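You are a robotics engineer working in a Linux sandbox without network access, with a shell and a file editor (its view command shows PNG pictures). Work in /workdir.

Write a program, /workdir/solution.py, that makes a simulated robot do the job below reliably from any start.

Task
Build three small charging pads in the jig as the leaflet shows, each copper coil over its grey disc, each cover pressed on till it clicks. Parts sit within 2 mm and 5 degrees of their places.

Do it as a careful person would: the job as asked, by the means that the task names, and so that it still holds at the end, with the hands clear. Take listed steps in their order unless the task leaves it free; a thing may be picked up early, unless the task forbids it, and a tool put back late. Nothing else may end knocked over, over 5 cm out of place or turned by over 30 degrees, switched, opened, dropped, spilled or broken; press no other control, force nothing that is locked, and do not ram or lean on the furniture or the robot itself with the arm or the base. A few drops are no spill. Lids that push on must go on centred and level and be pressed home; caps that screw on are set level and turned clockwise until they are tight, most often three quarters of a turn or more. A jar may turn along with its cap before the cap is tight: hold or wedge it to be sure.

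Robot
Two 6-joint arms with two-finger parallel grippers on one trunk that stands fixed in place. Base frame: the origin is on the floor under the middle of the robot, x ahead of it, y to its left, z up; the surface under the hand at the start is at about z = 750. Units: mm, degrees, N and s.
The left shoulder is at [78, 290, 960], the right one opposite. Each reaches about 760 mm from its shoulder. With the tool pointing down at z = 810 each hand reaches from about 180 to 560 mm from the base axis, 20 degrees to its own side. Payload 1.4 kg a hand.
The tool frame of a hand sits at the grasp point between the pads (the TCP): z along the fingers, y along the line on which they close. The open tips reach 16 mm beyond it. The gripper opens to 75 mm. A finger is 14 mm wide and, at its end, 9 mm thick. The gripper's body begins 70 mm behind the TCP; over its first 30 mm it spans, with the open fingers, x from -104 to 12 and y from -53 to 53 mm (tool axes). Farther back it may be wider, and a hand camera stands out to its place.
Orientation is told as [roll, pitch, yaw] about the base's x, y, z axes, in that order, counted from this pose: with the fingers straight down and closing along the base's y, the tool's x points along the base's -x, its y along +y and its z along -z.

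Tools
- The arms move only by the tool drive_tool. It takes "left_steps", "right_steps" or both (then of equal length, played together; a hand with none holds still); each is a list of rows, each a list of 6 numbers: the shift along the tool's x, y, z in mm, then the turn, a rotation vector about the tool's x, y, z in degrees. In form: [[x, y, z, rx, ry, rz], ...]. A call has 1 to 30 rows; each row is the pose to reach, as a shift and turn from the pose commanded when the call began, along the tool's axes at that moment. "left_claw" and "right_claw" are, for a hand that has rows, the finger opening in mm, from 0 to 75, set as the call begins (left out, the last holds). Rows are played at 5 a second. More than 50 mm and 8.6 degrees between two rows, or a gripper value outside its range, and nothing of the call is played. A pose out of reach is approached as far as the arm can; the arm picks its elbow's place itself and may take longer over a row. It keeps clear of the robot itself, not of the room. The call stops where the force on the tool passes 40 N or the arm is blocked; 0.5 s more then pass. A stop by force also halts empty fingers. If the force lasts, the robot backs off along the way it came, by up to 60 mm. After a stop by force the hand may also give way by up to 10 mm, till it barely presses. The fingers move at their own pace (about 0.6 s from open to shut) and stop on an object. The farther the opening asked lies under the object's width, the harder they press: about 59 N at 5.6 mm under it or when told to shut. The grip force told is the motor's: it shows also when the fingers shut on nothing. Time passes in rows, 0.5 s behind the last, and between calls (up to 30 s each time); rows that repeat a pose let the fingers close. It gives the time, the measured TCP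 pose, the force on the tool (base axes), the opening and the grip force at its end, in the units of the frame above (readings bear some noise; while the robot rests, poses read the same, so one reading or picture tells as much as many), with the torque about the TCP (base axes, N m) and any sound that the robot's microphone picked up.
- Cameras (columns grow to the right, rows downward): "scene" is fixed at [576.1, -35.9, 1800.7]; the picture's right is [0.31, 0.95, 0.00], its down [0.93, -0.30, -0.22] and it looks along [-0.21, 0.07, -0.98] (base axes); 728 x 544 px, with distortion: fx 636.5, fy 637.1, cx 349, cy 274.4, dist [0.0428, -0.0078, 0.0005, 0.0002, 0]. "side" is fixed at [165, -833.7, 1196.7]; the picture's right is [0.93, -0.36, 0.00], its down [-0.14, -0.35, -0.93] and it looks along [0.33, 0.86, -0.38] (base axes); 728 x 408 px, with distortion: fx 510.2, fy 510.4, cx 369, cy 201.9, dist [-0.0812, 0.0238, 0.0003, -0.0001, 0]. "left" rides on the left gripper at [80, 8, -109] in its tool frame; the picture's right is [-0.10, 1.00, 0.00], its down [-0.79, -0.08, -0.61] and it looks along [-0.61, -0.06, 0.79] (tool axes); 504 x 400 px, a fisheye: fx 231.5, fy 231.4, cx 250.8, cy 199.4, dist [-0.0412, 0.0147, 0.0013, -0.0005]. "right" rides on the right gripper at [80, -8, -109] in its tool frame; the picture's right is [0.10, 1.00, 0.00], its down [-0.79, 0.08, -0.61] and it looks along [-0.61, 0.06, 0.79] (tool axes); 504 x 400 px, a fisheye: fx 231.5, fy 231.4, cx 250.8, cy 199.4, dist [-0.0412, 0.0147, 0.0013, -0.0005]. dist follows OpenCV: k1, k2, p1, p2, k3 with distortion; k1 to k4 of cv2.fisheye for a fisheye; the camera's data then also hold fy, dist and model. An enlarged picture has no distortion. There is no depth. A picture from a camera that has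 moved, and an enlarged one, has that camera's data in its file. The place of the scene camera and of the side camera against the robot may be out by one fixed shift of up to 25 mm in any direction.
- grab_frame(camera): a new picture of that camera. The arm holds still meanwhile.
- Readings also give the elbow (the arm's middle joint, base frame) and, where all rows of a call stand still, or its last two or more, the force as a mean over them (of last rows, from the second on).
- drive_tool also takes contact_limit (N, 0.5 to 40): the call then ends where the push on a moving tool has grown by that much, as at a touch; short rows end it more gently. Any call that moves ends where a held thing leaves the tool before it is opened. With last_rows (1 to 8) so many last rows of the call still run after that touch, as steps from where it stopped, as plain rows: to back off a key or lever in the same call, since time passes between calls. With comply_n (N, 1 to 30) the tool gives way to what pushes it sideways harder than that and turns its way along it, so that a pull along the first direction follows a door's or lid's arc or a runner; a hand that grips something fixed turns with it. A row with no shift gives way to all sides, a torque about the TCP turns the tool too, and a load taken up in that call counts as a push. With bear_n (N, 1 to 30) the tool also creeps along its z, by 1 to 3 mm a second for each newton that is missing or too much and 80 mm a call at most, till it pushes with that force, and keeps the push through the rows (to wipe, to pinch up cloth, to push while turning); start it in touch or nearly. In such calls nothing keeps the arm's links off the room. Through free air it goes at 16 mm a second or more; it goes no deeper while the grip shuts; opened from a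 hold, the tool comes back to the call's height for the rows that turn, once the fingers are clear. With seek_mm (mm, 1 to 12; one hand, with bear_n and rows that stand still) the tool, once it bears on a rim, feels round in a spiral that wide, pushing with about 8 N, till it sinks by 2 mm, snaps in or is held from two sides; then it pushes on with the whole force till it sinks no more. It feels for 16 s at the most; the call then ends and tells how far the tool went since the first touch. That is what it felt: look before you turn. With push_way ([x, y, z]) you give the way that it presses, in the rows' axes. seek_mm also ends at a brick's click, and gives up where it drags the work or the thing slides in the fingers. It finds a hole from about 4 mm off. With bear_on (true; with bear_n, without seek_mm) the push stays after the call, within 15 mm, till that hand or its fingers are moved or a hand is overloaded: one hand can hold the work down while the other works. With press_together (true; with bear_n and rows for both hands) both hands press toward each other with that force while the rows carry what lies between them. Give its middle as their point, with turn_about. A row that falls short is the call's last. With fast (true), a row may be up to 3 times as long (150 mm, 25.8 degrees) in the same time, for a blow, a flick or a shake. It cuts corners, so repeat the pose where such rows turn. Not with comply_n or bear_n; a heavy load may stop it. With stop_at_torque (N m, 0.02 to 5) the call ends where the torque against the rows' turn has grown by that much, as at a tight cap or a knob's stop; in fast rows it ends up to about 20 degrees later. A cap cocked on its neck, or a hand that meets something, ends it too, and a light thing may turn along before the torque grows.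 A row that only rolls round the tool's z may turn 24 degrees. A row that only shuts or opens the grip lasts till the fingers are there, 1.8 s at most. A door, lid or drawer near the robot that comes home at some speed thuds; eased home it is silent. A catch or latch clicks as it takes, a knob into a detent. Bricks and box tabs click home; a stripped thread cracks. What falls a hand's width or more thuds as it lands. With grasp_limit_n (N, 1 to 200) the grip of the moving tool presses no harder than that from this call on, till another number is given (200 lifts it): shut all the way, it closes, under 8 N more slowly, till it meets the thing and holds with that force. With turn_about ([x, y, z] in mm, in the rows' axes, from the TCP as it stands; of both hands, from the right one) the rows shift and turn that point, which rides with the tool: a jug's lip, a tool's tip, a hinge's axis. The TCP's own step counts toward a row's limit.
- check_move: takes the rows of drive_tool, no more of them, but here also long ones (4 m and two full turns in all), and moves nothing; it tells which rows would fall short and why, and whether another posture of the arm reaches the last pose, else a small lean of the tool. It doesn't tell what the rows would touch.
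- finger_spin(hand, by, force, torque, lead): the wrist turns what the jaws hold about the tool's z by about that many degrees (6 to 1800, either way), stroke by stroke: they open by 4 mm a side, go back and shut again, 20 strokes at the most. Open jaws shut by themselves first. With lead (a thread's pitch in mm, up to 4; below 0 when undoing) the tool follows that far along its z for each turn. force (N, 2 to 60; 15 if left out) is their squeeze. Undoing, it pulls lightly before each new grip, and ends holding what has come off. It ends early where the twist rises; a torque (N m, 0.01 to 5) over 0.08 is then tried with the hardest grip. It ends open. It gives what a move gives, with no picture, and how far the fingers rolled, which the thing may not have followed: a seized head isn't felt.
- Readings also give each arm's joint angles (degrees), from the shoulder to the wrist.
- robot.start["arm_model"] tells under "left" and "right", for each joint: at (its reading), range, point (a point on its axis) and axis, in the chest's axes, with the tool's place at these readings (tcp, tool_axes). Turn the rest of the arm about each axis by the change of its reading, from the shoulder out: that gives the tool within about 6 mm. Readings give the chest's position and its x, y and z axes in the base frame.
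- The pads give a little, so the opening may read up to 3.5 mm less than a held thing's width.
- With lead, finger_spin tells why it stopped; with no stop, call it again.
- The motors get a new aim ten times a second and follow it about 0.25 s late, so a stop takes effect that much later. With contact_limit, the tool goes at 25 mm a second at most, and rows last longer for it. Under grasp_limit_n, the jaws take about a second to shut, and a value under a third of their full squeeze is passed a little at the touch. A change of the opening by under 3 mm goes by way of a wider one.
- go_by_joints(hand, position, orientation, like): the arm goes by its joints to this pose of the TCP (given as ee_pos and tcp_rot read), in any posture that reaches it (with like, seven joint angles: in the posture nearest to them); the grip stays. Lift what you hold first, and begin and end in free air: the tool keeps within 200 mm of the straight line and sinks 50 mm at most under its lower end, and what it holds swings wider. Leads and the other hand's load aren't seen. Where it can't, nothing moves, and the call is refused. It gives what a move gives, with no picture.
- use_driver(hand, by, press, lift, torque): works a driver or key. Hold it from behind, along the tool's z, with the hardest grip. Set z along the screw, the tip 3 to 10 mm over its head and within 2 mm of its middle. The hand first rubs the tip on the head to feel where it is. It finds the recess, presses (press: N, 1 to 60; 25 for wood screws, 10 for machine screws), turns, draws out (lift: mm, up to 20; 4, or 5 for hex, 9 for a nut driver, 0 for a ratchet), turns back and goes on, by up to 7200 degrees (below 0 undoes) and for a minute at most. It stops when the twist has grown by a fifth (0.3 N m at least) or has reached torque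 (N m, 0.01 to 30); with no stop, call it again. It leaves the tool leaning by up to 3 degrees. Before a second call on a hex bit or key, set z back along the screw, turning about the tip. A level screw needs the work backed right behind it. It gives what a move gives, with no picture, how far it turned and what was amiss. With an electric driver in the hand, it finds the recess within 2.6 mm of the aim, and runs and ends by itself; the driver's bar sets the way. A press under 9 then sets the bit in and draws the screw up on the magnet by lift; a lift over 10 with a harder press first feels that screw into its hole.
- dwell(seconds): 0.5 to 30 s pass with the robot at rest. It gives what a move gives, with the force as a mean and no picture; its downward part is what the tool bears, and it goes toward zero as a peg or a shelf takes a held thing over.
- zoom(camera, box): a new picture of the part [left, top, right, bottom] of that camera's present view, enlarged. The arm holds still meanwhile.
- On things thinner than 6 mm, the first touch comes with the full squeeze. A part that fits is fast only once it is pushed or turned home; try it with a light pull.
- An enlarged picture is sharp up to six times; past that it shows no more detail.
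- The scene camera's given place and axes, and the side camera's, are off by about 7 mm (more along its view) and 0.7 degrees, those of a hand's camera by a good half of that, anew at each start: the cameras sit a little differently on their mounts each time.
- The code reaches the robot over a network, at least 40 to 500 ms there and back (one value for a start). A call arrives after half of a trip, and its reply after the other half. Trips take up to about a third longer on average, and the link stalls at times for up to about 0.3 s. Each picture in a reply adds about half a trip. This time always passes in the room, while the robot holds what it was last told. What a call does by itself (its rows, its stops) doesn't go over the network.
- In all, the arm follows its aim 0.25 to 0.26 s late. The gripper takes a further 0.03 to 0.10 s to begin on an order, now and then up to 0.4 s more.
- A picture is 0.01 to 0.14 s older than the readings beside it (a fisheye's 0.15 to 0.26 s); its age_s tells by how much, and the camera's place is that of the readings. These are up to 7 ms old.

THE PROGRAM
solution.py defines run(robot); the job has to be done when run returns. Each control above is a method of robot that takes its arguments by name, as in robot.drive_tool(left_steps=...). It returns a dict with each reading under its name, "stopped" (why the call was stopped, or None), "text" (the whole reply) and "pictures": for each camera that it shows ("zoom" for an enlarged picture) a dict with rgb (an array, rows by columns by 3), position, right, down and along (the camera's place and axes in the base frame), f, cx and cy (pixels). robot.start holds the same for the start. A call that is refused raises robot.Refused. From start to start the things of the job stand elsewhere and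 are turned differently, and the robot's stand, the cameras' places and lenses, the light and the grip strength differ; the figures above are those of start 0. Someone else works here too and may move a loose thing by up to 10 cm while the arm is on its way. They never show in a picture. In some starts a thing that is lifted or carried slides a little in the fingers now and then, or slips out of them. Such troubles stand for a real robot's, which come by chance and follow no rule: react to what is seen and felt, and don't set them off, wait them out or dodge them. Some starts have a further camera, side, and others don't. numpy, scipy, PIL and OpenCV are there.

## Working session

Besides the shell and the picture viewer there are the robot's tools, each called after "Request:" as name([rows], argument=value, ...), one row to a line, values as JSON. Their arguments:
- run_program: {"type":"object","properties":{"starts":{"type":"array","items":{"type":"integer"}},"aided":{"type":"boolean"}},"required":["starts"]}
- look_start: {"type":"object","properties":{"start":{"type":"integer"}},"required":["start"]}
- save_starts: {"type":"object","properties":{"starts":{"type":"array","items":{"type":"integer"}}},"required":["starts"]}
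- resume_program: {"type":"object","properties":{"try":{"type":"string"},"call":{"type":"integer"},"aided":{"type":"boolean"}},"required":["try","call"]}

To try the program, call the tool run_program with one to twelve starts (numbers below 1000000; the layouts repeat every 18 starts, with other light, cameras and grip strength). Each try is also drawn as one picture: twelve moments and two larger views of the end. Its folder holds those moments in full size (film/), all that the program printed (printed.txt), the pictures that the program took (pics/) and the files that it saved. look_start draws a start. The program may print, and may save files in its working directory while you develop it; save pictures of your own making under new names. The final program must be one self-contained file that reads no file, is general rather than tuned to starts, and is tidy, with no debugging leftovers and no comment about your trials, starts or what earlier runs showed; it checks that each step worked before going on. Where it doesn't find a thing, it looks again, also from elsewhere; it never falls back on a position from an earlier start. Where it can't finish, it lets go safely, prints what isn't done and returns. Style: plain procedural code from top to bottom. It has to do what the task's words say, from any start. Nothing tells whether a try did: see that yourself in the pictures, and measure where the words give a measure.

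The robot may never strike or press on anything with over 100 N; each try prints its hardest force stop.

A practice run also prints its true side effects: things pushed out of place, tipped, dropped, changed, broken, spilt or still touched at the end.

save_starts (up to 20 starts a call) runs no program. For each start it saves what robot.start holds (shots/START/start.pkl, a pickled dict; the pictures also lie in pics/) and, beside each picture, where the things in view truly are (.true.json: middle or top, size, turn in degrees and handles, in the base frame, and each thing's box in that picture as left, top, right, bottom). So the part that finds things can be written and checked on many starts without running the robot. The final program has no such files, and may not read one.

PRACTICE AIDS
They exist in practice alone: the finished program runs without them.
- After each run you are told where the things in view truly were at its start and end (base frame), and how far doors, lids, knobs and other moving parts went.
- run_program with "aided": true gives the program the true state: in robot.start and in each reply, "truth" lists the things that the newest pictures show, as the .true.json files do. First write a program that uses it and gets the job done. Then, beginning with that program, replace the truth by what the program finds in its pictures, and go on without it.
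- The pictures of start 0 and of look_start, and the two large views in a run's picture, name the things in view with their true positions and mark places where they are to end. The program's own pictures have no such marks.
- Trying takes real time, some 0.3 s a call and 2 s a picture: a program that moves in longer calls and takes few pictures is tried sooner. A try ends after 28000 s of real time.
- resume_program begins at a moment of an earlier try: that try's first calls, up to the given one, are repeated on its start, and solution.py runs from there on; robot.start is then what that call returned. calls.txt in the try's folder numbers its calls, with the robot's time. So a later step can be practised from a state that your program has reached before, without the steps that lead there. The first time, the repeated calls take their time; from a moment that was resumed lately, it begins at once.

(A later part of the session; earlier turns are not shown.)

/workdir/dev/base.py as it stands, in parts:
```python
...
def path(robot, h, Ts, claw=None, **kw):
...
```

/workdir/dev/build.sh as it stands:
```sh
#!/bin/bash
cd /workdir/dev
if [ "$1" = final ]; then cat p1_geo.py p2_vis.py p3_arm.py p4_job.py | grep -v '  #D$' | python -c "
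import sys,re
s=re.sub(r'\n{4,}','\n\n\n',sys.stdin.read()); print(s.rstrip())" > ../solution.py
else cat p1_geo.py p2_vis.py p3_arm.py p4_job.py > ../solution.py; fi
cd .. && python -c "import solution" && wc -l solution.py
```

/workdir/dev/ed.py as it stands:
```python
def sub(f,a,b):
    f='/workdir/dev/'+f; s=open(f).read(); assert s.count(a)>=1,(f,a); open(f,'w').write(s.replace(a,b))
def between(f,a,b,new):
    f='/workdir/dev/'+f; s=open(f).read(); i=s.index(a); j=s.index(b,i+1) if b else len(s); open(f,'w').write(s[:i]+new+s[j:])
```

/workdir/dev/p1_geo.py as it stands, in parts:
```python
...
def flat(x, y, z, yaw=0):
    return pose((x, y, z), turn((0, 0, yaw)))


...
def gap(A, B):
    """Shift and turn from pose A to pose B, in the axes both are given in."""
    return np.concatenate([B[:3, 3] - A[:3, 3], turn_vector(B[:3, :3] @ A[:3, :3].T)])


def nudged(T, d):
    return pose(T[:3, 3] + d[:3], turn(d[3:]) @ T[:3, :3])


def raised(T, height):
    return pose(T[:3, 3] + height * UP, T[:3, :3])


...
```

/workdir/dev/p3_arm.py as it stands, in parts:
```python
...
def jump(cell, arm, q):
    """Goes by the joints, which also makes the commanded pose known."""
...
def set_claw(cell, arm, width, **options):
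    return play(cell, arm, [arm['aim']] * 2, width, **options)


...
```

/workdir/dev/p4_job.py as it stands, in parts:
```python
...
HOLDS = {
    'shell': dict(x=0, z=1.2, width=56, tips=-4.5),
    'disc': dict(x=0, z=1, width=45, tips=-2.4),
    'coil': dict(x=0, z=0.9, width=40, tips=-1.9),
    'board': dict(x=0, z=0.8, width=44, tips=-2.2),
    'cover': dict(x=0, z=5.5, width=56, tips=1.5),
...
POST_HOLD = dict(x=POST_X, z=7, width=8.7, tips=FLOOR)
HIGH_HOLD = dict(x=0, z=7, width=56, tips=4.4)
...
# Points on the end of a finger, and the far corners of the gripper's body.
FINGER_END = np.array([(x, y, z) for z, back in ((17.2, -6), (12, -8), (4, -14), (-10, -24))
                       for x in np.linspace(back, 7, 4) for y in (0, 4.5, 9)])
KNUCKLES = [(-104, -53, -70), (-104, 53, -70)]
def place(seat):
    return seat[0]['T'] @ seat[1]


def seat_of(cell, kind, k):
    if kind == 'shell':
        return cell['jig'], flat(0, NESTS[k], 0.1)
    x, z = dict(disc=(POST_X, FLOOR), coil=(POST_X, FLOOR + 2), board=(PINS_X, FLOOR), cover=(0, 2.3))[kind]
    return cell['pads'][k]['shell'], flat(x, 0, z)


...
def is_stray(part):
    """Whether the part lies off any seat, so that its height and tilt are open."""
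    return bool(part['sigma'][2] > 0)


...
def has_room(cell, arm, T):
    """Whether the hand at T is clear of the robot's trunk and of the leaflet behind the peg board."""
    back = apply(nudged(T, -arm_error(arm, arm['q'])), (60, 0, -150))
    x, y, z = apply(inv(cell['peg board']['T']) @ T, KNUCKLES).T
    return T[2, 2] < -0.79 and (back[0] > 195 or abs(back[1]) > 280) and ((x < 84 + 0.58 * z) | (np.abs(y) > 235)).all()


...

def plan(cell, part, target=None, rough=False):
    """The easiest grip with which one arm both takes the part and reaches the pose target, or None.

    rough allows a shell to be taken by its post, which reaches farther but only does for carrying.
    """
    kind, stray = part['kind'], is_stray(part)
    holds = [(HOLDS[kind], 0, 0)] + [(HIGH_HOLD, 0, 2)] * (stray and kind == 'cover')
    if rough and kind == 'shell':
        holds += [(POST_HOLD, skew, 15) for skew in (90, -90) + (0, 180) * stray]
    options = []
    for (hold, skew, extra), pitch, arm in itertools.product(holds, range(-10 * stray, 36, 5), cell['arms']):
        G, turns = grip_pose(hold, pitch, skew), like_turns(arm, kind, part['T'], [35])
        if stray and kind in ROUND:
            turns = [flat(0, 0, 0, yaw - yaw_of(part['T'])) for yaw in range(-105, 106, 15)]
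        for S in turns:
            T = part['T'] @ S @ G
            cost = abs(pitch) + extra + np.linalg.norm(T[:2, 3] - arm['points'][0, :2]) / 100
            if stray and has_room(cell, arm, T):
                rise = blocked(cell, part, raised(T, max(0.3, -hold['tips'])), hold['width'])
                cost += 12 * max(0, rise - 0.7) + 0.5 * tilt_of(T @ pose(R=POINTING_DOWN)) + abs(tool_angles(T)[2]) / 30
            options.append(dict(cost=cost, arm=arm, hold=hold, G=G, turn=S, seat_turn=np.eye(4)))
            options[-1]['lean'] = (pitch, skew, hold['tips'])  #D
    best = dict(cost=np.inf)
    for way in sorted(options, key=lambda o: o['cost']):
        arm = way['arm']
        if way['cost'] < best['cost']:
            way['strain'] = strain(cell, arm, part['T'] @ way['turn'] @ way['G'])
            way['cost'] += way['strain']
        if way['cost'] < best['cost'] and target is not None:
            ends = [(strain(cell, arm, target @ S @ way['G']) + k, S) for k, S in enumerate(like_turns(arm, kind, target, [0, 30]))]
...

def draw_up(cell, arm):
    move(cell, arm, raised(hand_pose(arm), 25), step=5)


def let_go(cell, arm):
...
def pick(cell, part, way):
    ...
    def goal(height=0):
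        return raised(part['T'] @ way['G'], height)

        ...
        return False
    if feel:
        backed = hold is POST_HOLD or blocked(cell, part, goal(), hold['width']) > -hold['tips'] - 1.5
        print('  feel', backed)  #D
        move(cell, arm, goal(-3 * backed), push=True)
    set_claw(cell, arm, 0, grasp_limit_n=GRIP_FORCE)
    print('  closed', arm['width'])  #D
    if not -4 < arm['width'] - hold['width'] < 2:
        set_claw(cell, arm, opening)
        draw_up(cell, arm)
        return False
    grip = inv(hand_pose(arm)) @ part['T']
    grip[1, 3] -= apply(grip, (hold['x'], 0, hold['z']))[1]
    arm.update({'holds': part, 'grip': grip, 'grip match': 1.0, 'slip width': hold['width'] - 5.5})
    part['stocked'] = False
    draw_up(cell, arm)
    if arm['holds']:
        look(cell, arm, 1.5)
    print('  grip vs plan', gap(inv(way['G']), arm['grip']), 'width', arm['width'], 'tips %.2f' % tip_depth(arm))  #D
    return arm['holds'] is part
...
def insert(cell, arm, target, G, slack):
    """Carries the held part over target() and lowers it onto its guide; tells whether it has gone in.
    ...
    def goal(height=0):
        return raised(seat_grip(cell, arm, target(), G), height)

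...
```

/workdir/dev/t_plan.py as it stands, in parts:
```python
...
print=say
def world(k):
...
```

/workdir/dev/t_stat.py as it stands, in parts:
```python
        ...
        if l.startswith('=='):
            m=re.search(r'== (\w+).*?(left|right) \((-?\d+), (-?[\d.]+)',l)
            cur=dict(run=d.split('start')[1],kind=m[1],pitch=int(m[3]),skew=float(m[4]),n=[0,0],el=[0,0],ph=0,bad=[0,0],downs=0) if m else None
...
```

Request:
run_program(starts=[0,5,8], aided=true)

```text
start 0: the program ran to its end; ended at 1639 s after 1011 calls; force stops 0; side effects: none; picture: runs/027_start0/film.png
truly, at the start (base frame, mm): bottom shell middle [365.0, 333.0, 771.0], turned -4.0 degrees; ferrite disc middle [526.0, 177.0, 767.0], turned -90.0 degrees; copper coil middle [528.0, -51.0, 767.0], turned -90.0 degrees; circuit board middle [450.0, 86.0, 768.0], turned -90.0 degrees; bottom shell middle [465.0, 326.0, 771.0], turned -4.0 degrees; ferrite disc middle [527.0, 101.0, 767.0], turned -90.0 degrees; copper coil middle [529.0, -127.0, 767.0], turned -90.0 degrees; circuit board middle [451.0, -14.0, 768.0], turned -90.0 degrees; bottom shell middle [565.0, 320.0, 771.0], turned -4.0 degrees; ferrite disc middle [527.0, 25.0, 767.0], turned -90.0 degrees; copper coil middle [529.0, -203.0, 767.0], turned -90.0 degrees; circuit board middle [452.0, -114.0, 768.0], turned -90.0 degrees; top cover middle [364.0, -322.0, 771.0], turned -4.0 degrees; top cover middle [463.0, -329.0, 771.0], turned -4.0 degrees; top cover middle [563.0, -336.0, 771.0], turned -4.0 degrees; peg board middle [498.0, -14.0, 761.0], turned -90.0 degrees
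truly, at the end (base frame, mm): bottom shell middle [365.0, 333.0, 771.0], turned -4.0 degrees; ferrite disc middle [527.0, 176.0, 767.0], turned -90.0 degrees; copper coil middle [528.0, -52.0, 767.0], turned -90.0 degrees; circuit board middle [378.0, 96.0, 770.0], turned -97.0 degrees; bottom shell middle [464.0, 327.0, 771.0], turned -4.0 degrees; ferrite disc middle [527.0, 100.0, 767.0], turned -90.0 degrees; copper coil middle [529.0, -128.0, 767.0], turned -90.0 degrees; circuit board middle [448.0, -16.0, 768.0], turned -90.0 degrees; bottom shell middle [565.0, 320.0, 771.0], turned -4.0 degrees; ferrite disc middle [528.0, 24.0, 767.0], turned -90.0 degrees; copper coil middle [529.0, -204.0, 767.0], turned -90.0 degrees; circuit board middle [383.0, -106.0, 770.0], turned -85.0 degrees; top cover middle [364.0, -322.0, 771.0], turned -4.0 degrees; top cover middle [390.0, -172.0, 760.0], turned -77.0 degrees; top cover middle [563.0, -336.0, 771.0], turned -4.0 degrees; post cap middle [325.0, 445.0, 757.0], turned -90.0 degrees
board regained at attempt 0
board FAILED 406.7
board regained at attempt 0
board regained at attempt 0
board regained at attempt 0
board regained at attempt 0
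board regained at attempt 0
board FAILED 1028.9
cover regained at attempt 0
cover FAILED 1355.8
shell regained at attempt 0
shell regained at attempt 1
shell regained at attempt 0
shell regained at attempt 0
1639.3

start 5: the program ran to its end; ended at 1522 s after 731 calls; force stops 0; side effects: none; picture: runs/027_start5/film.png
truly, at the start (base frame, mm): bottom shell middle [356.0, 268.0, 771.0], turned -1.0 degrees; ferrite disc middle [540.0, 145.0, 767.0], turned -90.0 degrees; copper coil middle [540.0, -83.0, 767.0], turned -90.0 degrees; circuit board middle [463.0, 55.0, 768.0], turned -90.0 degrees; bottom shell middle [456.0, 265.0, 771.0], turned -1.0 degrees; ferrite disc middle [540.0, 69.0, 767.0], turned -90.0 degrees; copper coil middle [540.0, -159.0, 767.0], turned -90.0 degrees; circuit board middle [463.0, -45.0, 768.0], turned -90.0 degrees; bottom shell middle [556.0, 263.0, 771.0], turned -1.0 degrees; ferrite disc middle [540.0, -7.0, 767.0], turned -90.0 degrees; copper coil middle [540.0, -235.0, 767.0], turned -90.0 degrees; circuit board middle [463.0, -145.0, 768.0], turned -90.0 degrees; top cover middle [404.0, -374.0, 771.0], turned 1.0 degrees; top cover middle [504.0, -372.0, 771.0], turned 1.0 degrees; top cover middle [604.0, -370.0, 771.0], turned 1.0 degrees; shell board middle [456.0, 272.0, 758.0], turned -91.0 degrees
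truly, at the end (base frame, mm): bottom shell middle [356.0, 268.0, 771.0], turned -1.0 degrees; ferrite disc middle [543.0, 145.0, 767.0], turned -90.0 degrees; copper coil middle [542.0, -83.0, 767.0], turned -90.0 degrees; circuit board middle [464.0, 56.0, 768.0], turned -90.0 degrees; bottom shell middle [454.0, 266.0, 771.0], turned -1.0 degrees; ferrite disc middle [543.0, 69.0, 767.0], turned -90.0 degrees; copper coil middle [542.0, -159.0, 767.0], turned -90.0 degrees; circuit board middle [462.0, -46.0, 768.0], turned -90.0 degrees; bottom shell middle [556.0, 263.0, 771.0], turned -1.0 degrees; ferrite disc middle [542.0, -7.0, 767.0], turned -90.0 degrees; copper coil middle [541.0, -235.0, 767.0], turned -90.0 degrees; circuit board middle [462.0, -145.0, 768.0], turned -90.0 degrees; top cover middle [403.0, -375.0, 771.0], turned 2.0 degrees; top cover middle [505.0, -372.0, 771.0], turned -179.0 degrees; top cover middle [604.0, -370.0, 771.0], turned 1.0 degrees; post cap middle [325.0, 395.0, 757.0], turned -90.0 degrees
board regained at attempt 0
board regained at attempt 0
board regained at attempt 0
board regained at attempt 0
board regained at attempt 0
board regained at attempt 4
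board regained at attempt 0
board regained at attempt 0
board regained at attempt 0
cover regained at attempt 0
cover regained at attempt 0
cover regained at attempt 0
cover regained at attempt 0
shell regained at attempt 0
shell regained at attempt 0
shell regained at attempt 0
shell regained at attempt 2
1521.8

start 8: the program ran to its end; ended at 2215 s after 982 calls; force stops 0; side effects: none; picture: runs/027_start8/film.png
truly, at the start (base frame, mm): bottom shell middle [366.0, 376.0, 771.0], turned -5.0 degrees; ferrite disc middle [596.0, 218.0, 767.0], turned -91.0 degrees; copper coil middle [592.0, -10.0, 767.0], turned -91.0 degrees; circuit board middle [517.0, 129.0, 768.0], turned -91.0 degrees; bottom shell middle [466.0, 367.0, 771.0], turned -5.0 degrees; ferrite disc middle [595.0, 142.0, 767.0], turned -91.0 degrees; copper coil middle [590.0, -86.0, 767.0], turned -91.0 degrees; circuit board middle [515.0, 29.0, 768.0], turned -91.0 degrees; bottom shell middle [565.0, 357.0, 771.0], turned -5.0 degrees; ferrite disc middle [593.0, 66.0, 767.0], turned -91.0 degrees; copper coil middle [589.0, -162.0, 767.0], turned -91.0 degrees; circuit board middle [514.0, -71.0, 768.0], turned -91.0 degrees; top cover middle [371.0, -277.0, 771.0], turned 0.0 degrees; top cover middle [471.0, -277.0, 771.0], turned 0.0 degrees; top cover middle [571.0, -277.0, 771.0], turned 0.0 degrees; shell board middle [466.0, 373.0, 758.0], turned -95.0 degrees
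truly, at the end (base frame, mm): bottom shell middle [366.0, 376.0, 771.0], turned -5.0 degrees; ferrite disc middle [596.0, 218.0, 767.0], turned -91.0 degrees; copper coil middle [592.0, -10.0, 767.0], turned -91.0 degrees; circuit board middle [513.0, 131.0, 767.0], turned -91.0 degrees; bottom shell middle [464.0, 367.0, 771.0], turned -5.0 degrees; ferrite disc middle [595.0, 142.0, 767.0], turned -91.0 degrees; copper coil middle [591.0, -86.0, 767.0], turned -91.0 degrees; circuit board middle [511.0, 31.0, 768.0], turned -91.0 degrees; bottom shell middle [565.0, 357.0, 771.0], turned -5.0 degrees; ferrite disc middle [593.0, 66.0, 767.0], turned -91.0 degrees; copper coil middle [589.0, -162.0, 767.0], turned -91.0 degrees; circuit board middle [426.0, -61.0, 770.0], turned -115.0 degrees; top cover middle [371.0, -277.0, 771.0], turned 0.0 degrees; top cover middle [471.0, -277.0, 771.0], turned 0.0 degrees; top cover middle [571.0, -277.0, 771.0], turned 0.0 degrees; post cap middle [375.0, 495.0, 757.0], turned -90.0 degrees
board regained at attempt 0
board regained at attempt 0
board regained at attempt 0
board regained at attempt 0
board regained at attempt 0
board regained at attempt 0
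board regained at attempt 0
board FAILED 1562.4
cover regained at attempt 0
cover regained at attempt 0
cover regained at attempt 0
cover regained at attempt 0
shell regained at attempt 0
shell regained at attempt 0
shell regained at attempt 0
shell regained at attempt 0
2214.3
```

```bash
cd /workdir; for s in 0 5 8; do echo "--- $s"; awk '/true (circuit board|top cover|bottom shell)/{t=$0} /NOTE test drop/{print; w=1} w&&/NOTE (found|not found|no plan)|^FAIL/{print "   ",$0," TRUE",t; } /^==/{print "     ",$0} /closed|FAIL/{print "       ",$0}' runs/027_start$s/log.txt | sed -E 's/ +/ /g; s/\[ /[/g; s/ \]/]/g; s/([0-9])\.[0-9]*/\1/g; s/true (circuit|top|bottom)//' | awk '/test drop/{printf "\n"} {printf "%s |", $0}' | sed -E 's/NOTE //g; s/(left|right) /\1/g' | cut -c1-520; echo; done
```

```text
--- 0
 == board [431 67 766] tilt 0 yaw 1 left(0, 0, -2) 4 44 | closed 43 |
test drop board [371 69 806] | found [360 69 768] yaw 7 tilt 0 TRUE  board [379, 88, 770] yaw -84 tilt 0 | == board [360 69 768] tilt 0 yaw 7 left(0, 0, -2) 53 123 | == board [360 69 768] tilt 0 yaw 7 left(0, 0, -2) 53 165 | closed 10 | == board [357 73 768] tilt 1 yaw -2 left(10, 0, -2) 51 220 | closed 9 | == board [358 69 767] tilt 0 yaw -3 left(0, 0, -2) 55 258 | closed 10 | == board [359 76 768] tilt 1 yaw -7 left(0, 0, -2) 55 309 | == board [359 76 768] tilt 2 yaw -7 left(0, 0, -2) 57 356 | closed 48 | FAIL bo
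test drop board [436 -32 814] | found [435 -32 766] yaw 1 tilt 0 TRUE  board [453, -15, 768] yaw -90 tilt 0 | == board [435 -32 766] tilt 0 yaw 1 right(5, 0, -2) 10 505 | closed 43 |
test drop board [432 -35 804] | found [432 -36 766] yaw 0 tilt 0 TRUE  board [450, -18, 768] yaw -90 tilt 0 | == board [432 -36 766] tilt 0 yaw 0 right(5, 0, -2) 10 571 | closed 43 | == board [435 -132 766] tilt 0 yaw 1 right(0, 0, -2) 4 647 | closed 42 |
test drop board [433 -130 805] | found [433 -129 766] yaw 1 tilt 1 TRUE  board [450, -111, 768] yaw -90 tilt 0 | == board [433 -129 766] tilt 0 yaw 1 right(0, 0, -2) 4 712 | closed 42 |
test drop board [363 -130 798] | found [362 -130 768] yaw 10 tilt 0 TRUE  board [379, -112, 770] yaw -81 tilt 0 | == board [362 -130 768] tilt 0 yaw 10 right(0, 0, -2) 53 774 | == board [362 -130 767] tilt 1 yaw 10 right(0, 0, -2) 56 813 | == board [362 -130 768] tilt 0 yaw 10 right(0, 0, -2) 54 855 | == board [362 -130 767] tilt 1 yaw 10 right(0, 0, -2) 57 899 | == board [362 -130 767] tilt 1 yaw 10 right(0, 0, -2) 56 943 | == board [362 -130 767] tilt 0 yaw 10 right(0, 0, -2) 56 987 | FAIL board TRUE  board [379,
test drop cover [364 -186 797] | found [373 -189 754] yaw 14 tilt 9 TRUE  cover [390, -172, 760] yaw -77 tilt 9 | == cover [373 -189 754] tilt 9 yaw 14 right(5, 0, 4) 113 1090 | == cover [373 -190 754] tilt 9 yaw 14 right(5, 0, 4) 106 1134 | == cover [373 -190 754] tilt 9 yaw 14 right(5, 0, 4) 106 1178 | == cover [373 -190 754] tilt 9 yaw 14 right(5, 0, 4) 106 1223 | == cover [373 -190 754] tilt 9 yaw 14 right(5, 0, 4) 106 1268 | == cover [373 -190 754] tilt 9 yaw 14 right(5, 0, 4) 104 1311 | FAIL cover TRUE  board
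test drop shell [377 164 813] | found [377 165 755] yaw 36 tilt 10 TRUE  shell [391, 181, 760] yaw -54 tilt 10 | == shell [377 165 755] tilt 10 yaw 36 left(0, 0, -4) 26 1421 | closed 37 | == shell [376 167 753] tilt 4 yaw 35 left(0, 0, -4) 7 1451 | closed 55 |
test drop shell [397 226 812] | found [395 226 753] yaw 51 tilt 4 TRUE  shell [412, 240, 758] yaw -39 tilt 4 | == shell [395 226 753] tilt 4 yaw 51 left(0, 0, -4) 7 1508 | closed 55 |
test drop shell [391 194 815] | found [391 195 754] yaw 47 tilt 8 TRUE  shell [407, 210, 759] yaw -43 tilt 8 | == shell [391 195 754] tilt 8 yaw 47 left(0, 0, -4) 22 1584 | closed 55 |

--- 5
 == board [461 55 766] tilt 0 yaw 0 left(5, 0, -2) 11 47 | closed 43 |
test drop board [389 45 792] | found [427 46 751] yaw 3 tilt 1 TRUE  board [430, 46, 752] yaw -87 tilt 0 | == board [427 46 751] tilt 1 yaw 3 left(0, 0, -2) 5 126 | closed 43 |
test drop board [419 57 799] | found [431 56 750] yaw -1 tilt 2 TRUE  board [434, 56, 752] yaw -92 tilt 0 | == board [431 56 750] tilt 2 yaw -1 left(0, 0, -2) 6 197 | closed 43 | == board [461 -45 766] tilt 0 yaw -0 right(0, 0, -2) 7 260 | closed 43 |
test drop board [458 -46 806] | found [457 -46 765] yaw 0 tilt 0 TRUE  board [459, -47, 768] yaw -90 tilt 0 | == board [457 -46 766] tilt 0 yaw 0 right(0, 0, -2) 5 367 | closed 42 |
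test drop board [394 -58 800] | found [430 -62 750] yaw -8 tilt 1 TRUE  board [433, -63, 752] yaw -98 tilt 0 | == board [430 -62 750] tilt 1 yaw -8 right(-5, 0, -2) 12 459 | == board [429 -62 752] tilt 2 yaw -9 right(0, 0, -2) 6 512 | == board [430 -62 751] tilt 1 yaw -8 right(-5, 0, -2) 13 564 | == board [429 -62 752] tilt 2 yaw -9 right(0, 0, -2) 6 613 | closed 0 | == board [429 -52 751] tilt 2 yaw -6 right(0, 0, -2) 6 646 | closed 42 | == board [462 -144 766] tilt 0 yaw -0 right(0, 0, -2) 4 720 | closed 43 |
test drop board [457 -150 801] | found [457 -150 765] yaw -0 tilt 1 TRUE  board [458, -151, 768] yaw -90 tilt 0 | == board [457 -150 765] tilt 1 yaw -0 right(0, 0, -2) 5 784 | closed 43 |
test drop board [406 -151 806] | found [422 -154 750] yaw -2 tilt 0 TRUE  board [424, -155, 752] yaw -92 tilt 0 | == board [422 -154 750] tilt 0 yaw -2 right(0, 0, -2) 4 852 | closed 43 | == cover [501 -371 766] tilt 0 yaw 91 right(0, 0, 1) 4 902 | closed 55 |
test drop cover [468 -311 794] | found [469 -310 760] yaw 113 tilt 12 TRUE  cover [471, -311, 765] yaw -156 tilt 12 | == cover [469 -310 760] tilt 12 yaw 113 right(0, 0, 1) 12 976 | closed 55 |
test drop cover [446 -288 813] | found [446 -287 755] yaw 125 tilt 1 TRUE  cover [449, -288, 761] yaw -145 tilt 0 | == cover [446 -287 755] tilt 1 yaw 125 right(0, 0, 1) 6 1054 | closed 55 |
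test drop cover [460 -308 805] | found [462 -309 760] yaw 113 tilt 11 TRUE  cover [464, -310, 765] yaw -156 tilt 11 | == cover [462 -309 760] tilt 11 yaw 113 right(0, 0, 1) 14 1117 | closed 55 | == shell [454 273 766] tilt 0 yaw 89 left(0, 0, -4) 4 1160 | closed 55 |
test drop shell [434 227 794] | found [434 229 761] yaw 70 tilt 11 TRUE  shell [434, 221, 765] yaw -19 tilt 13 | == shell [434 229 761] tilt 11 yaw 70 left(0, 0, -4) 12 1250 | closed 55 |
test drop shell [455 272 801] | found [456 271 766] yaw 89 tilt 0 TRUE  shell [458, 264, 771] yaw -1 tilt 0 | == shell [456 271 766] tilt 0 yaw 89 left(0, 0, -4) 4 1309 | closed 55 |
test drop shell [419 198 796] | found [419 197 754] yaw 59 tilt 4 TRUE  shell [418, 191, 758] yaw -31 tilt 5 | == shell [419 197 754] tilt 4 yaw 59 left(-5, 0, -4) 24 1391 | closed 43 | == shell [421 197 754] tilt 4 yaw 57 left(-5, 0, -4) 31 1415 | closed 20 | == shell [423 196 754] tilt 5 yaw 57 left(0, -90, 3) 22 1461 | closed 7 |

--- 8
 == board [541 130 766] tilt 0 yaw -2 left(10, 0, -2) 15 56 | closed 42 |
test drop board [538 130 823] | found [537 130 766] yaw -2 tilt 0 TRUE  board [514, 129, 768] yaw -91 tilt 0 | == board [537 130 766] tilt 0 yaw -2 left(10, 0, -2) 15 149 | closed 43 |
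test drop board [501 133 819] | found [513 134 750] yaw -2 tilt 12 TRUE  board [489, 133, 751] yaw -91 tilt 167 | == board [513 134 750] tilt 12 yaw -2 left(-5, 0, -2) 13 233 | closed 43 | == board [537 29 766] tilt 0 yaw -2 left(20, 0, -2) 26 547 | closed 43 |
test drop board [511 31 817] | found [508 31 753] yaw -3 tilt 2 TRUE  board [488, 30, 752] yaw -91 tilt 0 | == board [508 31 753] tilt 2 yaw -3 left(15, 0, -2) 27 628 | closed 43 |
test drop board [467 32 809] | found [466 32 772] yaw -2 tilt 0 TRUE  board [444, 30, 775] yaw -91 tilt 0 | == board [466 32 772] tilt 0 yaw -2 left(5, 0, -2) 12 728 | closed 43 | == board [534 -70 766] tilt 0 yaw -2 right(10, 0, -2) 17 1050 | closed 43 |
test drop board [449 -60 805] | found [447 -62 768] yaw -2 tilt 1 TRUE  board [427, -65, 770] yaw -90 tilt 0 | == board [447 -62 768] tilt 1 yaw -2 right(5, 0, -2) 54 1150 | closed 10 | == board [447 -57 768] tilt 1 yaw 0 right(5, 0, -2) 52 1211 | == board [447 -57 768] tilt 1 yaw 0 right(5, 0, -2) 53 1274 | closed 9 | found [446 -58 767] yaw -26 tilt 1 TRUE  board [426, -61, 770] yaw -115 tilt 0 | == board [446 -58 767] tilt 1 yaw -26 right(0, 0, -2) 60 1372 | == board [446 -58 767] tilt 1 yaw -26 right(0, 0, -2) 
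test drop cover [493 -271 814] | found [492 -272 765] yaw 90 tilt 0 TRUE  cover [476, -274, 771] yaw 1 tilt 0 | == cover [492 -272 765] tilt 0 yaw 90 right(0, 0, 1) 8 1645 | closed 55 |
test drop cover [479 -247 812] | found [475 -247 763] yaw -86 tilt 11 TRUE  cover [457, -249, 768] yaw -174 tilt 11 | == cover [475 -247 763] tilt 11 yaw -86 right(0, 0, 1) 12 1752 | closed 55 |
test drop cover [441 -129 803] | found [441 -136 754] yaw -26 tilt 7 TRUE  cover [422, -140, 760] yaw -115 tilt 7 | == cover [441 -136 754] tilt 7 yaw -26 right(0, 0, 1) 9 1826 | closed 55 | == shell [493 375 766] tilt 0 yaw 84 left(0, 0, -4) 4 1899 | closed 55 |
test drop shell [451 239 813] | found [452 239 750] yaw 32 tilt 0 TRUE  shell [422, 233, 755] yaw -57 tilt 0 | == shell [452 239 750] tilt 0 yaw 32 left(0, 0, -4) 5 2004 | closed 55 |
test drop shell [458 244 803] | found [458 243 750] yaw 35 tilt 0 TRUE  shell [428, 237, 755] yaw -54 tilt 0 | == shell [458 243 750] tilt 0 yaw 35 left(0, 0, -4) 5 2066 | closed 55 |
test drop shell [467 299 816] | found [465 300 755] yaw 54 tilt 4 TRUE  shell [436, 293, 758] yaw -35 tilt 5 | == shell [465 300 755] tilt 4 yaw 54 left(0, 0, -4) 8 2139 | closed 55 |
```

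```bash
cd /workdir; awk '/^== board/{n++} n==7' runs/027_start5/log.txt | grep -v "jump miss" | sed -E 's/ +/ /g; s/\[ /[/g; s/ \]/]/g; s/(\.[0-9])[0-9]+/\1/g' | cut -c1-125 | grep -v "^ move" | head -32;  awk '/^== board/{n++} n==10' runs/027_start5/log.txt | grep -v "jump miss" | sed -E 's/ +/ /g; s/\[ /[/g; s/ \]/]/g; s/(\.[0-9])[0-9]+/\1/g' | cut -c1-125 | grep -v "^ move" | head -22
```

```text
== board [429.9 -62.6 752.1] tilt 2 yaw -9 right (0, 0, -2.2) 6 512.3
 look 61 r 0.5 0.5 off [-0.2 0. -0.0 -0.0 -0.0 -0.0] pe:0.7/154 di:0.5/41 co:0.4/63 co:0.5/62 bo:0.4/131 bo:0.3/122 bo:0.3/12
 look 62 r 0.5 0.5 off [0.1 0.1 -0.4 -0.0 -0.3 0.0] pe:0.6/173 di:0.5/38 co:0.4/62 co:0.5/30 bo:0.4/158 bo:0.4/457 bo:0.3/95 
 servo [-2.1 -0.8 6.3 -0.0 1.4 -0.2]
 look 63 r 0.5 0.5 off [-0.2 -0.1 0.2 0.0 0.1 -0.0] pe:0.6/192 di:0.5/42 co:0.4/61 co:0.4/153 bo:0.4/155 bo:0.4/443 bo:0.3/13
 servo [1.4 0.6 -1.2 0.4 0.2 0.3]
 servo [1.4 0.6 -13.5 0.4 0.2 0.3]
 look 64 r 0.5 0.5 off [-0.3 0.2 0.5 -0.1 -0.1 0.1] pe:0.6/165 di:0.5/44 co:0.4/58 co:0.5/20 bo:0.4/164 bo:0.4/448 bo:0.3/86 
 servo [-1.8 -1.6 -2.2 -0.3 1.1 0.5]
 look 65 r 0.5 0.5 off [-0.1 -0.5 0. 0.0 0.0 -0.1] pe:0.6/165 di:0.5/44 co:0.4/58 co:0.5/20 bo:0.4/164 bo:0.4/448 bo:0.3/86 j
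 servo [-1.8 -1.6 -2.3 -0.3 1.1 0.4]
 look 66 r 0.5 0.5 off [-0.2 0.2 -0.1 0.0 -0.0 -0.] pe:0.6/166 di:0.5/44 co:0.4/58 co:0.5/21 bo:0.4/164 bo:0.4/448 bo:0.3/86 
 servo [-1.9 -1.6 -2.4 -0.3 1.1 0.5]
 look 67 r 0.5 0.5 off [-0.1 0.1 0.0 -0.0 0.0 0.1] pe:0.6/166 di:0.5/45 co:0.4/58 co:0.5/21 bo:0.4/164 bo:0.4/448 bo:0.3/86 j
 servo [-2. -1.6 -2.4 -0.3 1.2 0.5]
 look 68 r 0.5 0.5 off [-0.0 0.2 0.1 0.0 -0.0 -0.0] pe:0.6/165 di:0.5/44 co:0.4/59 co:0.5/21 bo:0.5/164 bo:0.4/448 bo:0.3/87 
 servo [-2. -1.7 -2.5 -0.3 1.2 0.4]
 look 69 r 0.5 0.5 off [-0.0 0.0 0.0 0.0 -0.0 -0.0] pe:0.6/165 di:0.5/44 co:0.4/59 co:0.5/21 bo:0.4/164 bo:0.4/448 bo:0.3/87 
 servo [-2.0 -1.7 -2.5 -0.3 1.2 0.4]
 look 70 r 0.5 0.5 off [0.2 -0.0 0.0 -0.0 0.0 0.] pe:0.6/166 di:0.5/44 co:0.4/60 co:0.5/22 bo:0.5/163 bo:0.4/460 bo:0.3/89 ji
 servo [-1.9 -1.8 -2.5 -0.2 1.2 0.1]
 look 71 r 0.5 0.5 off [0.1 -0.1 0.0 -0. 0.0 -0.0] pe:0.6/166 di:0.5/45 co:0.4/60 co:0.5/22 bo:0.4/163 bo:0.4/460 bo:0.3/89 j
 servo [-1.9 -1.7 -2.3 -0.0 1.1 0.1]
 look 72 r 0.5 0.5 off [0.3 -0.2 -0.4 0.0 0.2 -0.0] pe:0.6/210 di:0.5/41 co:0.4/54 co:0.4/175 bo:0.4/147 bo:0.3/129 ji:0.5/13
 inspect [0.4 0.4 0.4 0.4 0.4 0.2] [-0.2 0.0 0.2 0.8 0.3 0.5]
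== board [429.6 -52.7 751.8] tilt 2 yaw -6 right (0, 0, -2.2) 6 646.3
 look 92 r 0.5 0.5 off [-0.1 -0.1 -0.4 0.0 0.0 0.0] pe:0.7/137 di:0.5/48 di:0.4/27 di:0.4/18 co:0.4/64 co:0.5/62 bo:0.4/128 b
 look 93 r 0.4 0.4 off [0.6 0.2 0.2 0.0 0.0 -0.0] pe:0.6/177 di:0.5/45 di:0.4/23 di:0.3/17 co:0.4/72 co:0.4/92 bo:0.4/150 bo:
 servo [0.1 0.5 3.2 0.8 0.8 0.1]
 servo [0.1 0.5 -9.0 0.8 0.8 0.1]
 look 94 r 0.4 0.4 off [1.1 -0.0 -0.0 0.0 -0.3 -0.0] pe:0.6/152 di:0.5/33 di:0.5/23 co:0.4/72 co:0.6/18 bo:0.4/161 bo:0.4/453
 servo [0.8 0.0 1.9 -0.2 -0.6 0.2]
 look 95 r 0.5 0.5 off [-1.3 -0.3 0.1 -0.0 0.1 0.0] pe:0.6/163 di:0.5/39 di:0.4/21 co:0.4/72 co:0.5/27 bo:0.4/157 bo:0.4/450 
 servo [0.0 0.6 -1.5 -0.1 -0.1 -0.1]
 look 96 r 0.4 0.4 off [0.6 0.5 -0.3 0.1 -0.0 0.0] pe:0.6/149 di:0.5/34 di:0.5/19 co:0.4/73 bo:0.4/159 bo:0.4/459 bo:0.3/136 
 servo [-1.2 -0.5 2.7 -0.4 0.3 -0.4]
 look 97 r 0.5 0.5 off [-0.0 -0.7 0.2 -0.0 0.0 -0.0] pe:0.6/153 di:0.5/38 di:0.5/18 co:0.4/73 co:0.6/17 bo:0.4/157 bo:0.4/451
 servo [-0.6 -0.1 -0.0 -0.4 0.3 -0.5]
 feel True
 closed 42.9
 true circuit board [433, -52, 774] yaw -97.0 tilt 0
 look 98 r 0.5 0.5 off [-0.3 0.6 -0.1 0.0 0.2 0.0] pe:0.6/169 di:0.5/47 di:0.5/39 co:0.4/69 co:0.3/17 co:0.4/124 bo:0.4/145 b
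 grip vs plan [-0.3 -0.2 0.1 1.2 -0.1 0.8] width 42.9 tips 2.5
 true circuit board [462, -43, 807] yaw -89.0 tilt 1
 look 99 r 0.5 0.5 off [-0.7 0.8 -0.1 0.0 -0.1 0.1] pe:0.7/292 di:0.5/46 di:0.4/49 di:0.4/104 co:0.5/79 co:0.5/73 co:0.4/52 b
 true circuit board [462, -45, 782] yaw -90.0 tilt 2
 look 100 r 0.5 0.5 off [-0.0 -0.4 0.4 -0.1 0.1 -0.0] pe:0.7/272 di:0.5/54 di:0.5/37 di:0.4/87 co:0.4/67 co:0.5/77 co:0.4/56 
```

```bash
cd /workdir/dev; cat > /tmp/e.py <<'EOF'
import sys; sys.path.insert(0,'/workdir/dev')
from ed import *
sub('p4_job.py',"""FINGER_END = np.array([(x, y, z) for z, back in ((17.2, -6), (12, -8), (4, -14), (-10, -24))
                       for x in np.linspace(back, 7, 4) for y in (0, 4.5, 9)])""",
"""FINGER_END = np.array([(x, y, z) for z, back in ((17.2, -8), (12, -10), (4, -15), (-10, -24))
                       for x in np.linspace(back, 8, 5) for y in (0, 4.5, 9)])""")
sub('p4_job.py',"""def plan(cell, part, target=None, rough=False):
    \"\"\"The easiest grip with which one arm both takes the part and reaches the pose target, or None.

    rough allows a shell to be taken by its post, which reaches farther but only does for carrying.
    \"\"\"
    kind, stray = part['kind'], is_stray(part)
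    holds = [(HOLDS[kind], 0, 0)] + [(HIGH_HOLD, 0, 2)] * (stray and kind == 'cover')
    if rough and kind == 'shell':
        holds += [(POST_HOLD, skew, 15) for skew in (90, -90) + (0, 180) * stray]
    options = []
    for (hold, skew, extra), pitch, arm in itertools.product(holds, range(-10 * stray, 36, 5), cell['arms']):
""","""def holds_for(kind, stray, rough):
    \"\"\"The ways to hold a part, as (hold, skew, extra cost); a stray one may be taken off its middle.

    rough allows a shell to be taken by its post, which reaches farther but only does for carrying.
    \"\"\"
    holds = [(HOLDS[kind], 0, 0)]
    if stray and kind == 'cover':
        holds += [(dict(HIGH_HOLD, x=x), 0, 2 + abs(x) / 3) for x in (0, -20, 20)]
    if stray and kind in ('shell', 'board'):
        holds += [(dict(HOLDS[kind], x=x), 0, 4) for x in ((-8, 8) if kind == 'shell' else (-4, 4))]
    if rough and kind == 'shell':
        holds += [(POST_HOLD, skew, 15) for skew in (90, -90) + (0, 180) * stray]
    return holds


def plan(cell, part, target=None, rough=False):
    \"\"\"The easiest grip with which one arm both takes the part and reaches the pose target, or None.\"\"\"
    kind, stray, options = part['kind'], is_stray(part), []
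    for (hold, skew, extra), pitch, arm in itertools.product(holds_for(kind, stray, rough), range(-10 * stray, 36, 5), cell['arms']):
""")
sub('p4_job.py',"""            if stray and has_room(cell, arm, T):
""","""            cost += sum(7 for other in part.get('missed', ()) if (np.abs(gap(T, other)) < (3, 3, 9, 12, 12, 12)).all())
            if stray and has_room(cell, arm, T):
""")
sub('p4_job.py',"options[-1]['lean'] = (pitch, skew, hold['tips'])","options[-1]['lean'] = (pitch, skew, hold['x'], hold['tips'])")
sub('p4_job.py',"""        draw_up(cell, arm)
        jump(cell, arm, arm['q'])
        return False
""","""        part['missed'] = part.get('missed', []) + [goal()]
        draw_up(cell, arm)
        jump(cell, arm, arm['q'])
        return False
""")
sub('p4_job.py',"""        set_claw(cell, arm, opening)
        draw_up(cell, arm)
        return False
""","""        part['missed'] = part.get('missed', []) + [goal()]
        set_claw(cell, arm, opening)
        draw_up(cell, arm)
        return False
""")
EOF
python /tmp/e.py; ./build.sh; cat > t_stray.py <<'EOF'
from t_plan import *
def case(k,kind,i,xyz,yaw,tilt_to=None,tilt=0):
    cell=world(k)
    for a in cell['arms']: a['q']=a['zero']
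    cell['jig']['T']=raised(cell['jig']['T'],2)
    p=[b for b in cell['bodies'] if b['kind']==kind][i]
    T=flat(*xyz,yaw)
    if tilt: T=nudged(T,np.r_[0,0,0,tilt*np.array(tilt_to)])
    p.update(T=T,sigma=np.ones(6),stocked=False)
    for n in range(4):
        t=time.time()
        w=plan(cell,p,place(seat_of(cell,'shell',2)))
        print(k,kind,w and (w['arm']['name'],w['lean'],round(w['cost']),round(w['strain'])),'%.1fs'%(time.time()-t))
        p['missed']=p.get('missed',[])+[p['T']@w['turn']@w['G']]
case(0,'cover',1,(390,-172,755),13,(1,0,0),9)
case(5,'board',1,(433,-63,750),-8)
EOF
OMP_NUM_THREADS=1 python t_stray.py
```

```text
1659 solution.py
0 cover ('right', (0, 0, -20, 4.4), 17, 0) 0.4s
0 cover ('right', (0, 0, -20, 4.4), 24, 0) 0.4s
0 cover ('right', (0, 0, -20, 4.4), 31, 0) 0.4s
0 cover ('right', (15, 0, -20, 4.4), 37, 0) 0.4s
5 board ('right', (0, 0, -4, -2.2), 9, 0) 0.2s
5 board ('right', (0, 0, -4, -2.2), 16, 0) 0.2s
5 board ('right', (0, 0, -4, -2.2), 23, 0) 0.2s
5 board ('right', (-10, 0, 0, -2.2), 26, 6) 0.2s
```

```bash
cd /workdir/dev; sed -i 's/cost += sum(7 for other/cost += sum(10 for other/' p4_job.py; ./build.sh
```

```text
1659 solution.py
```

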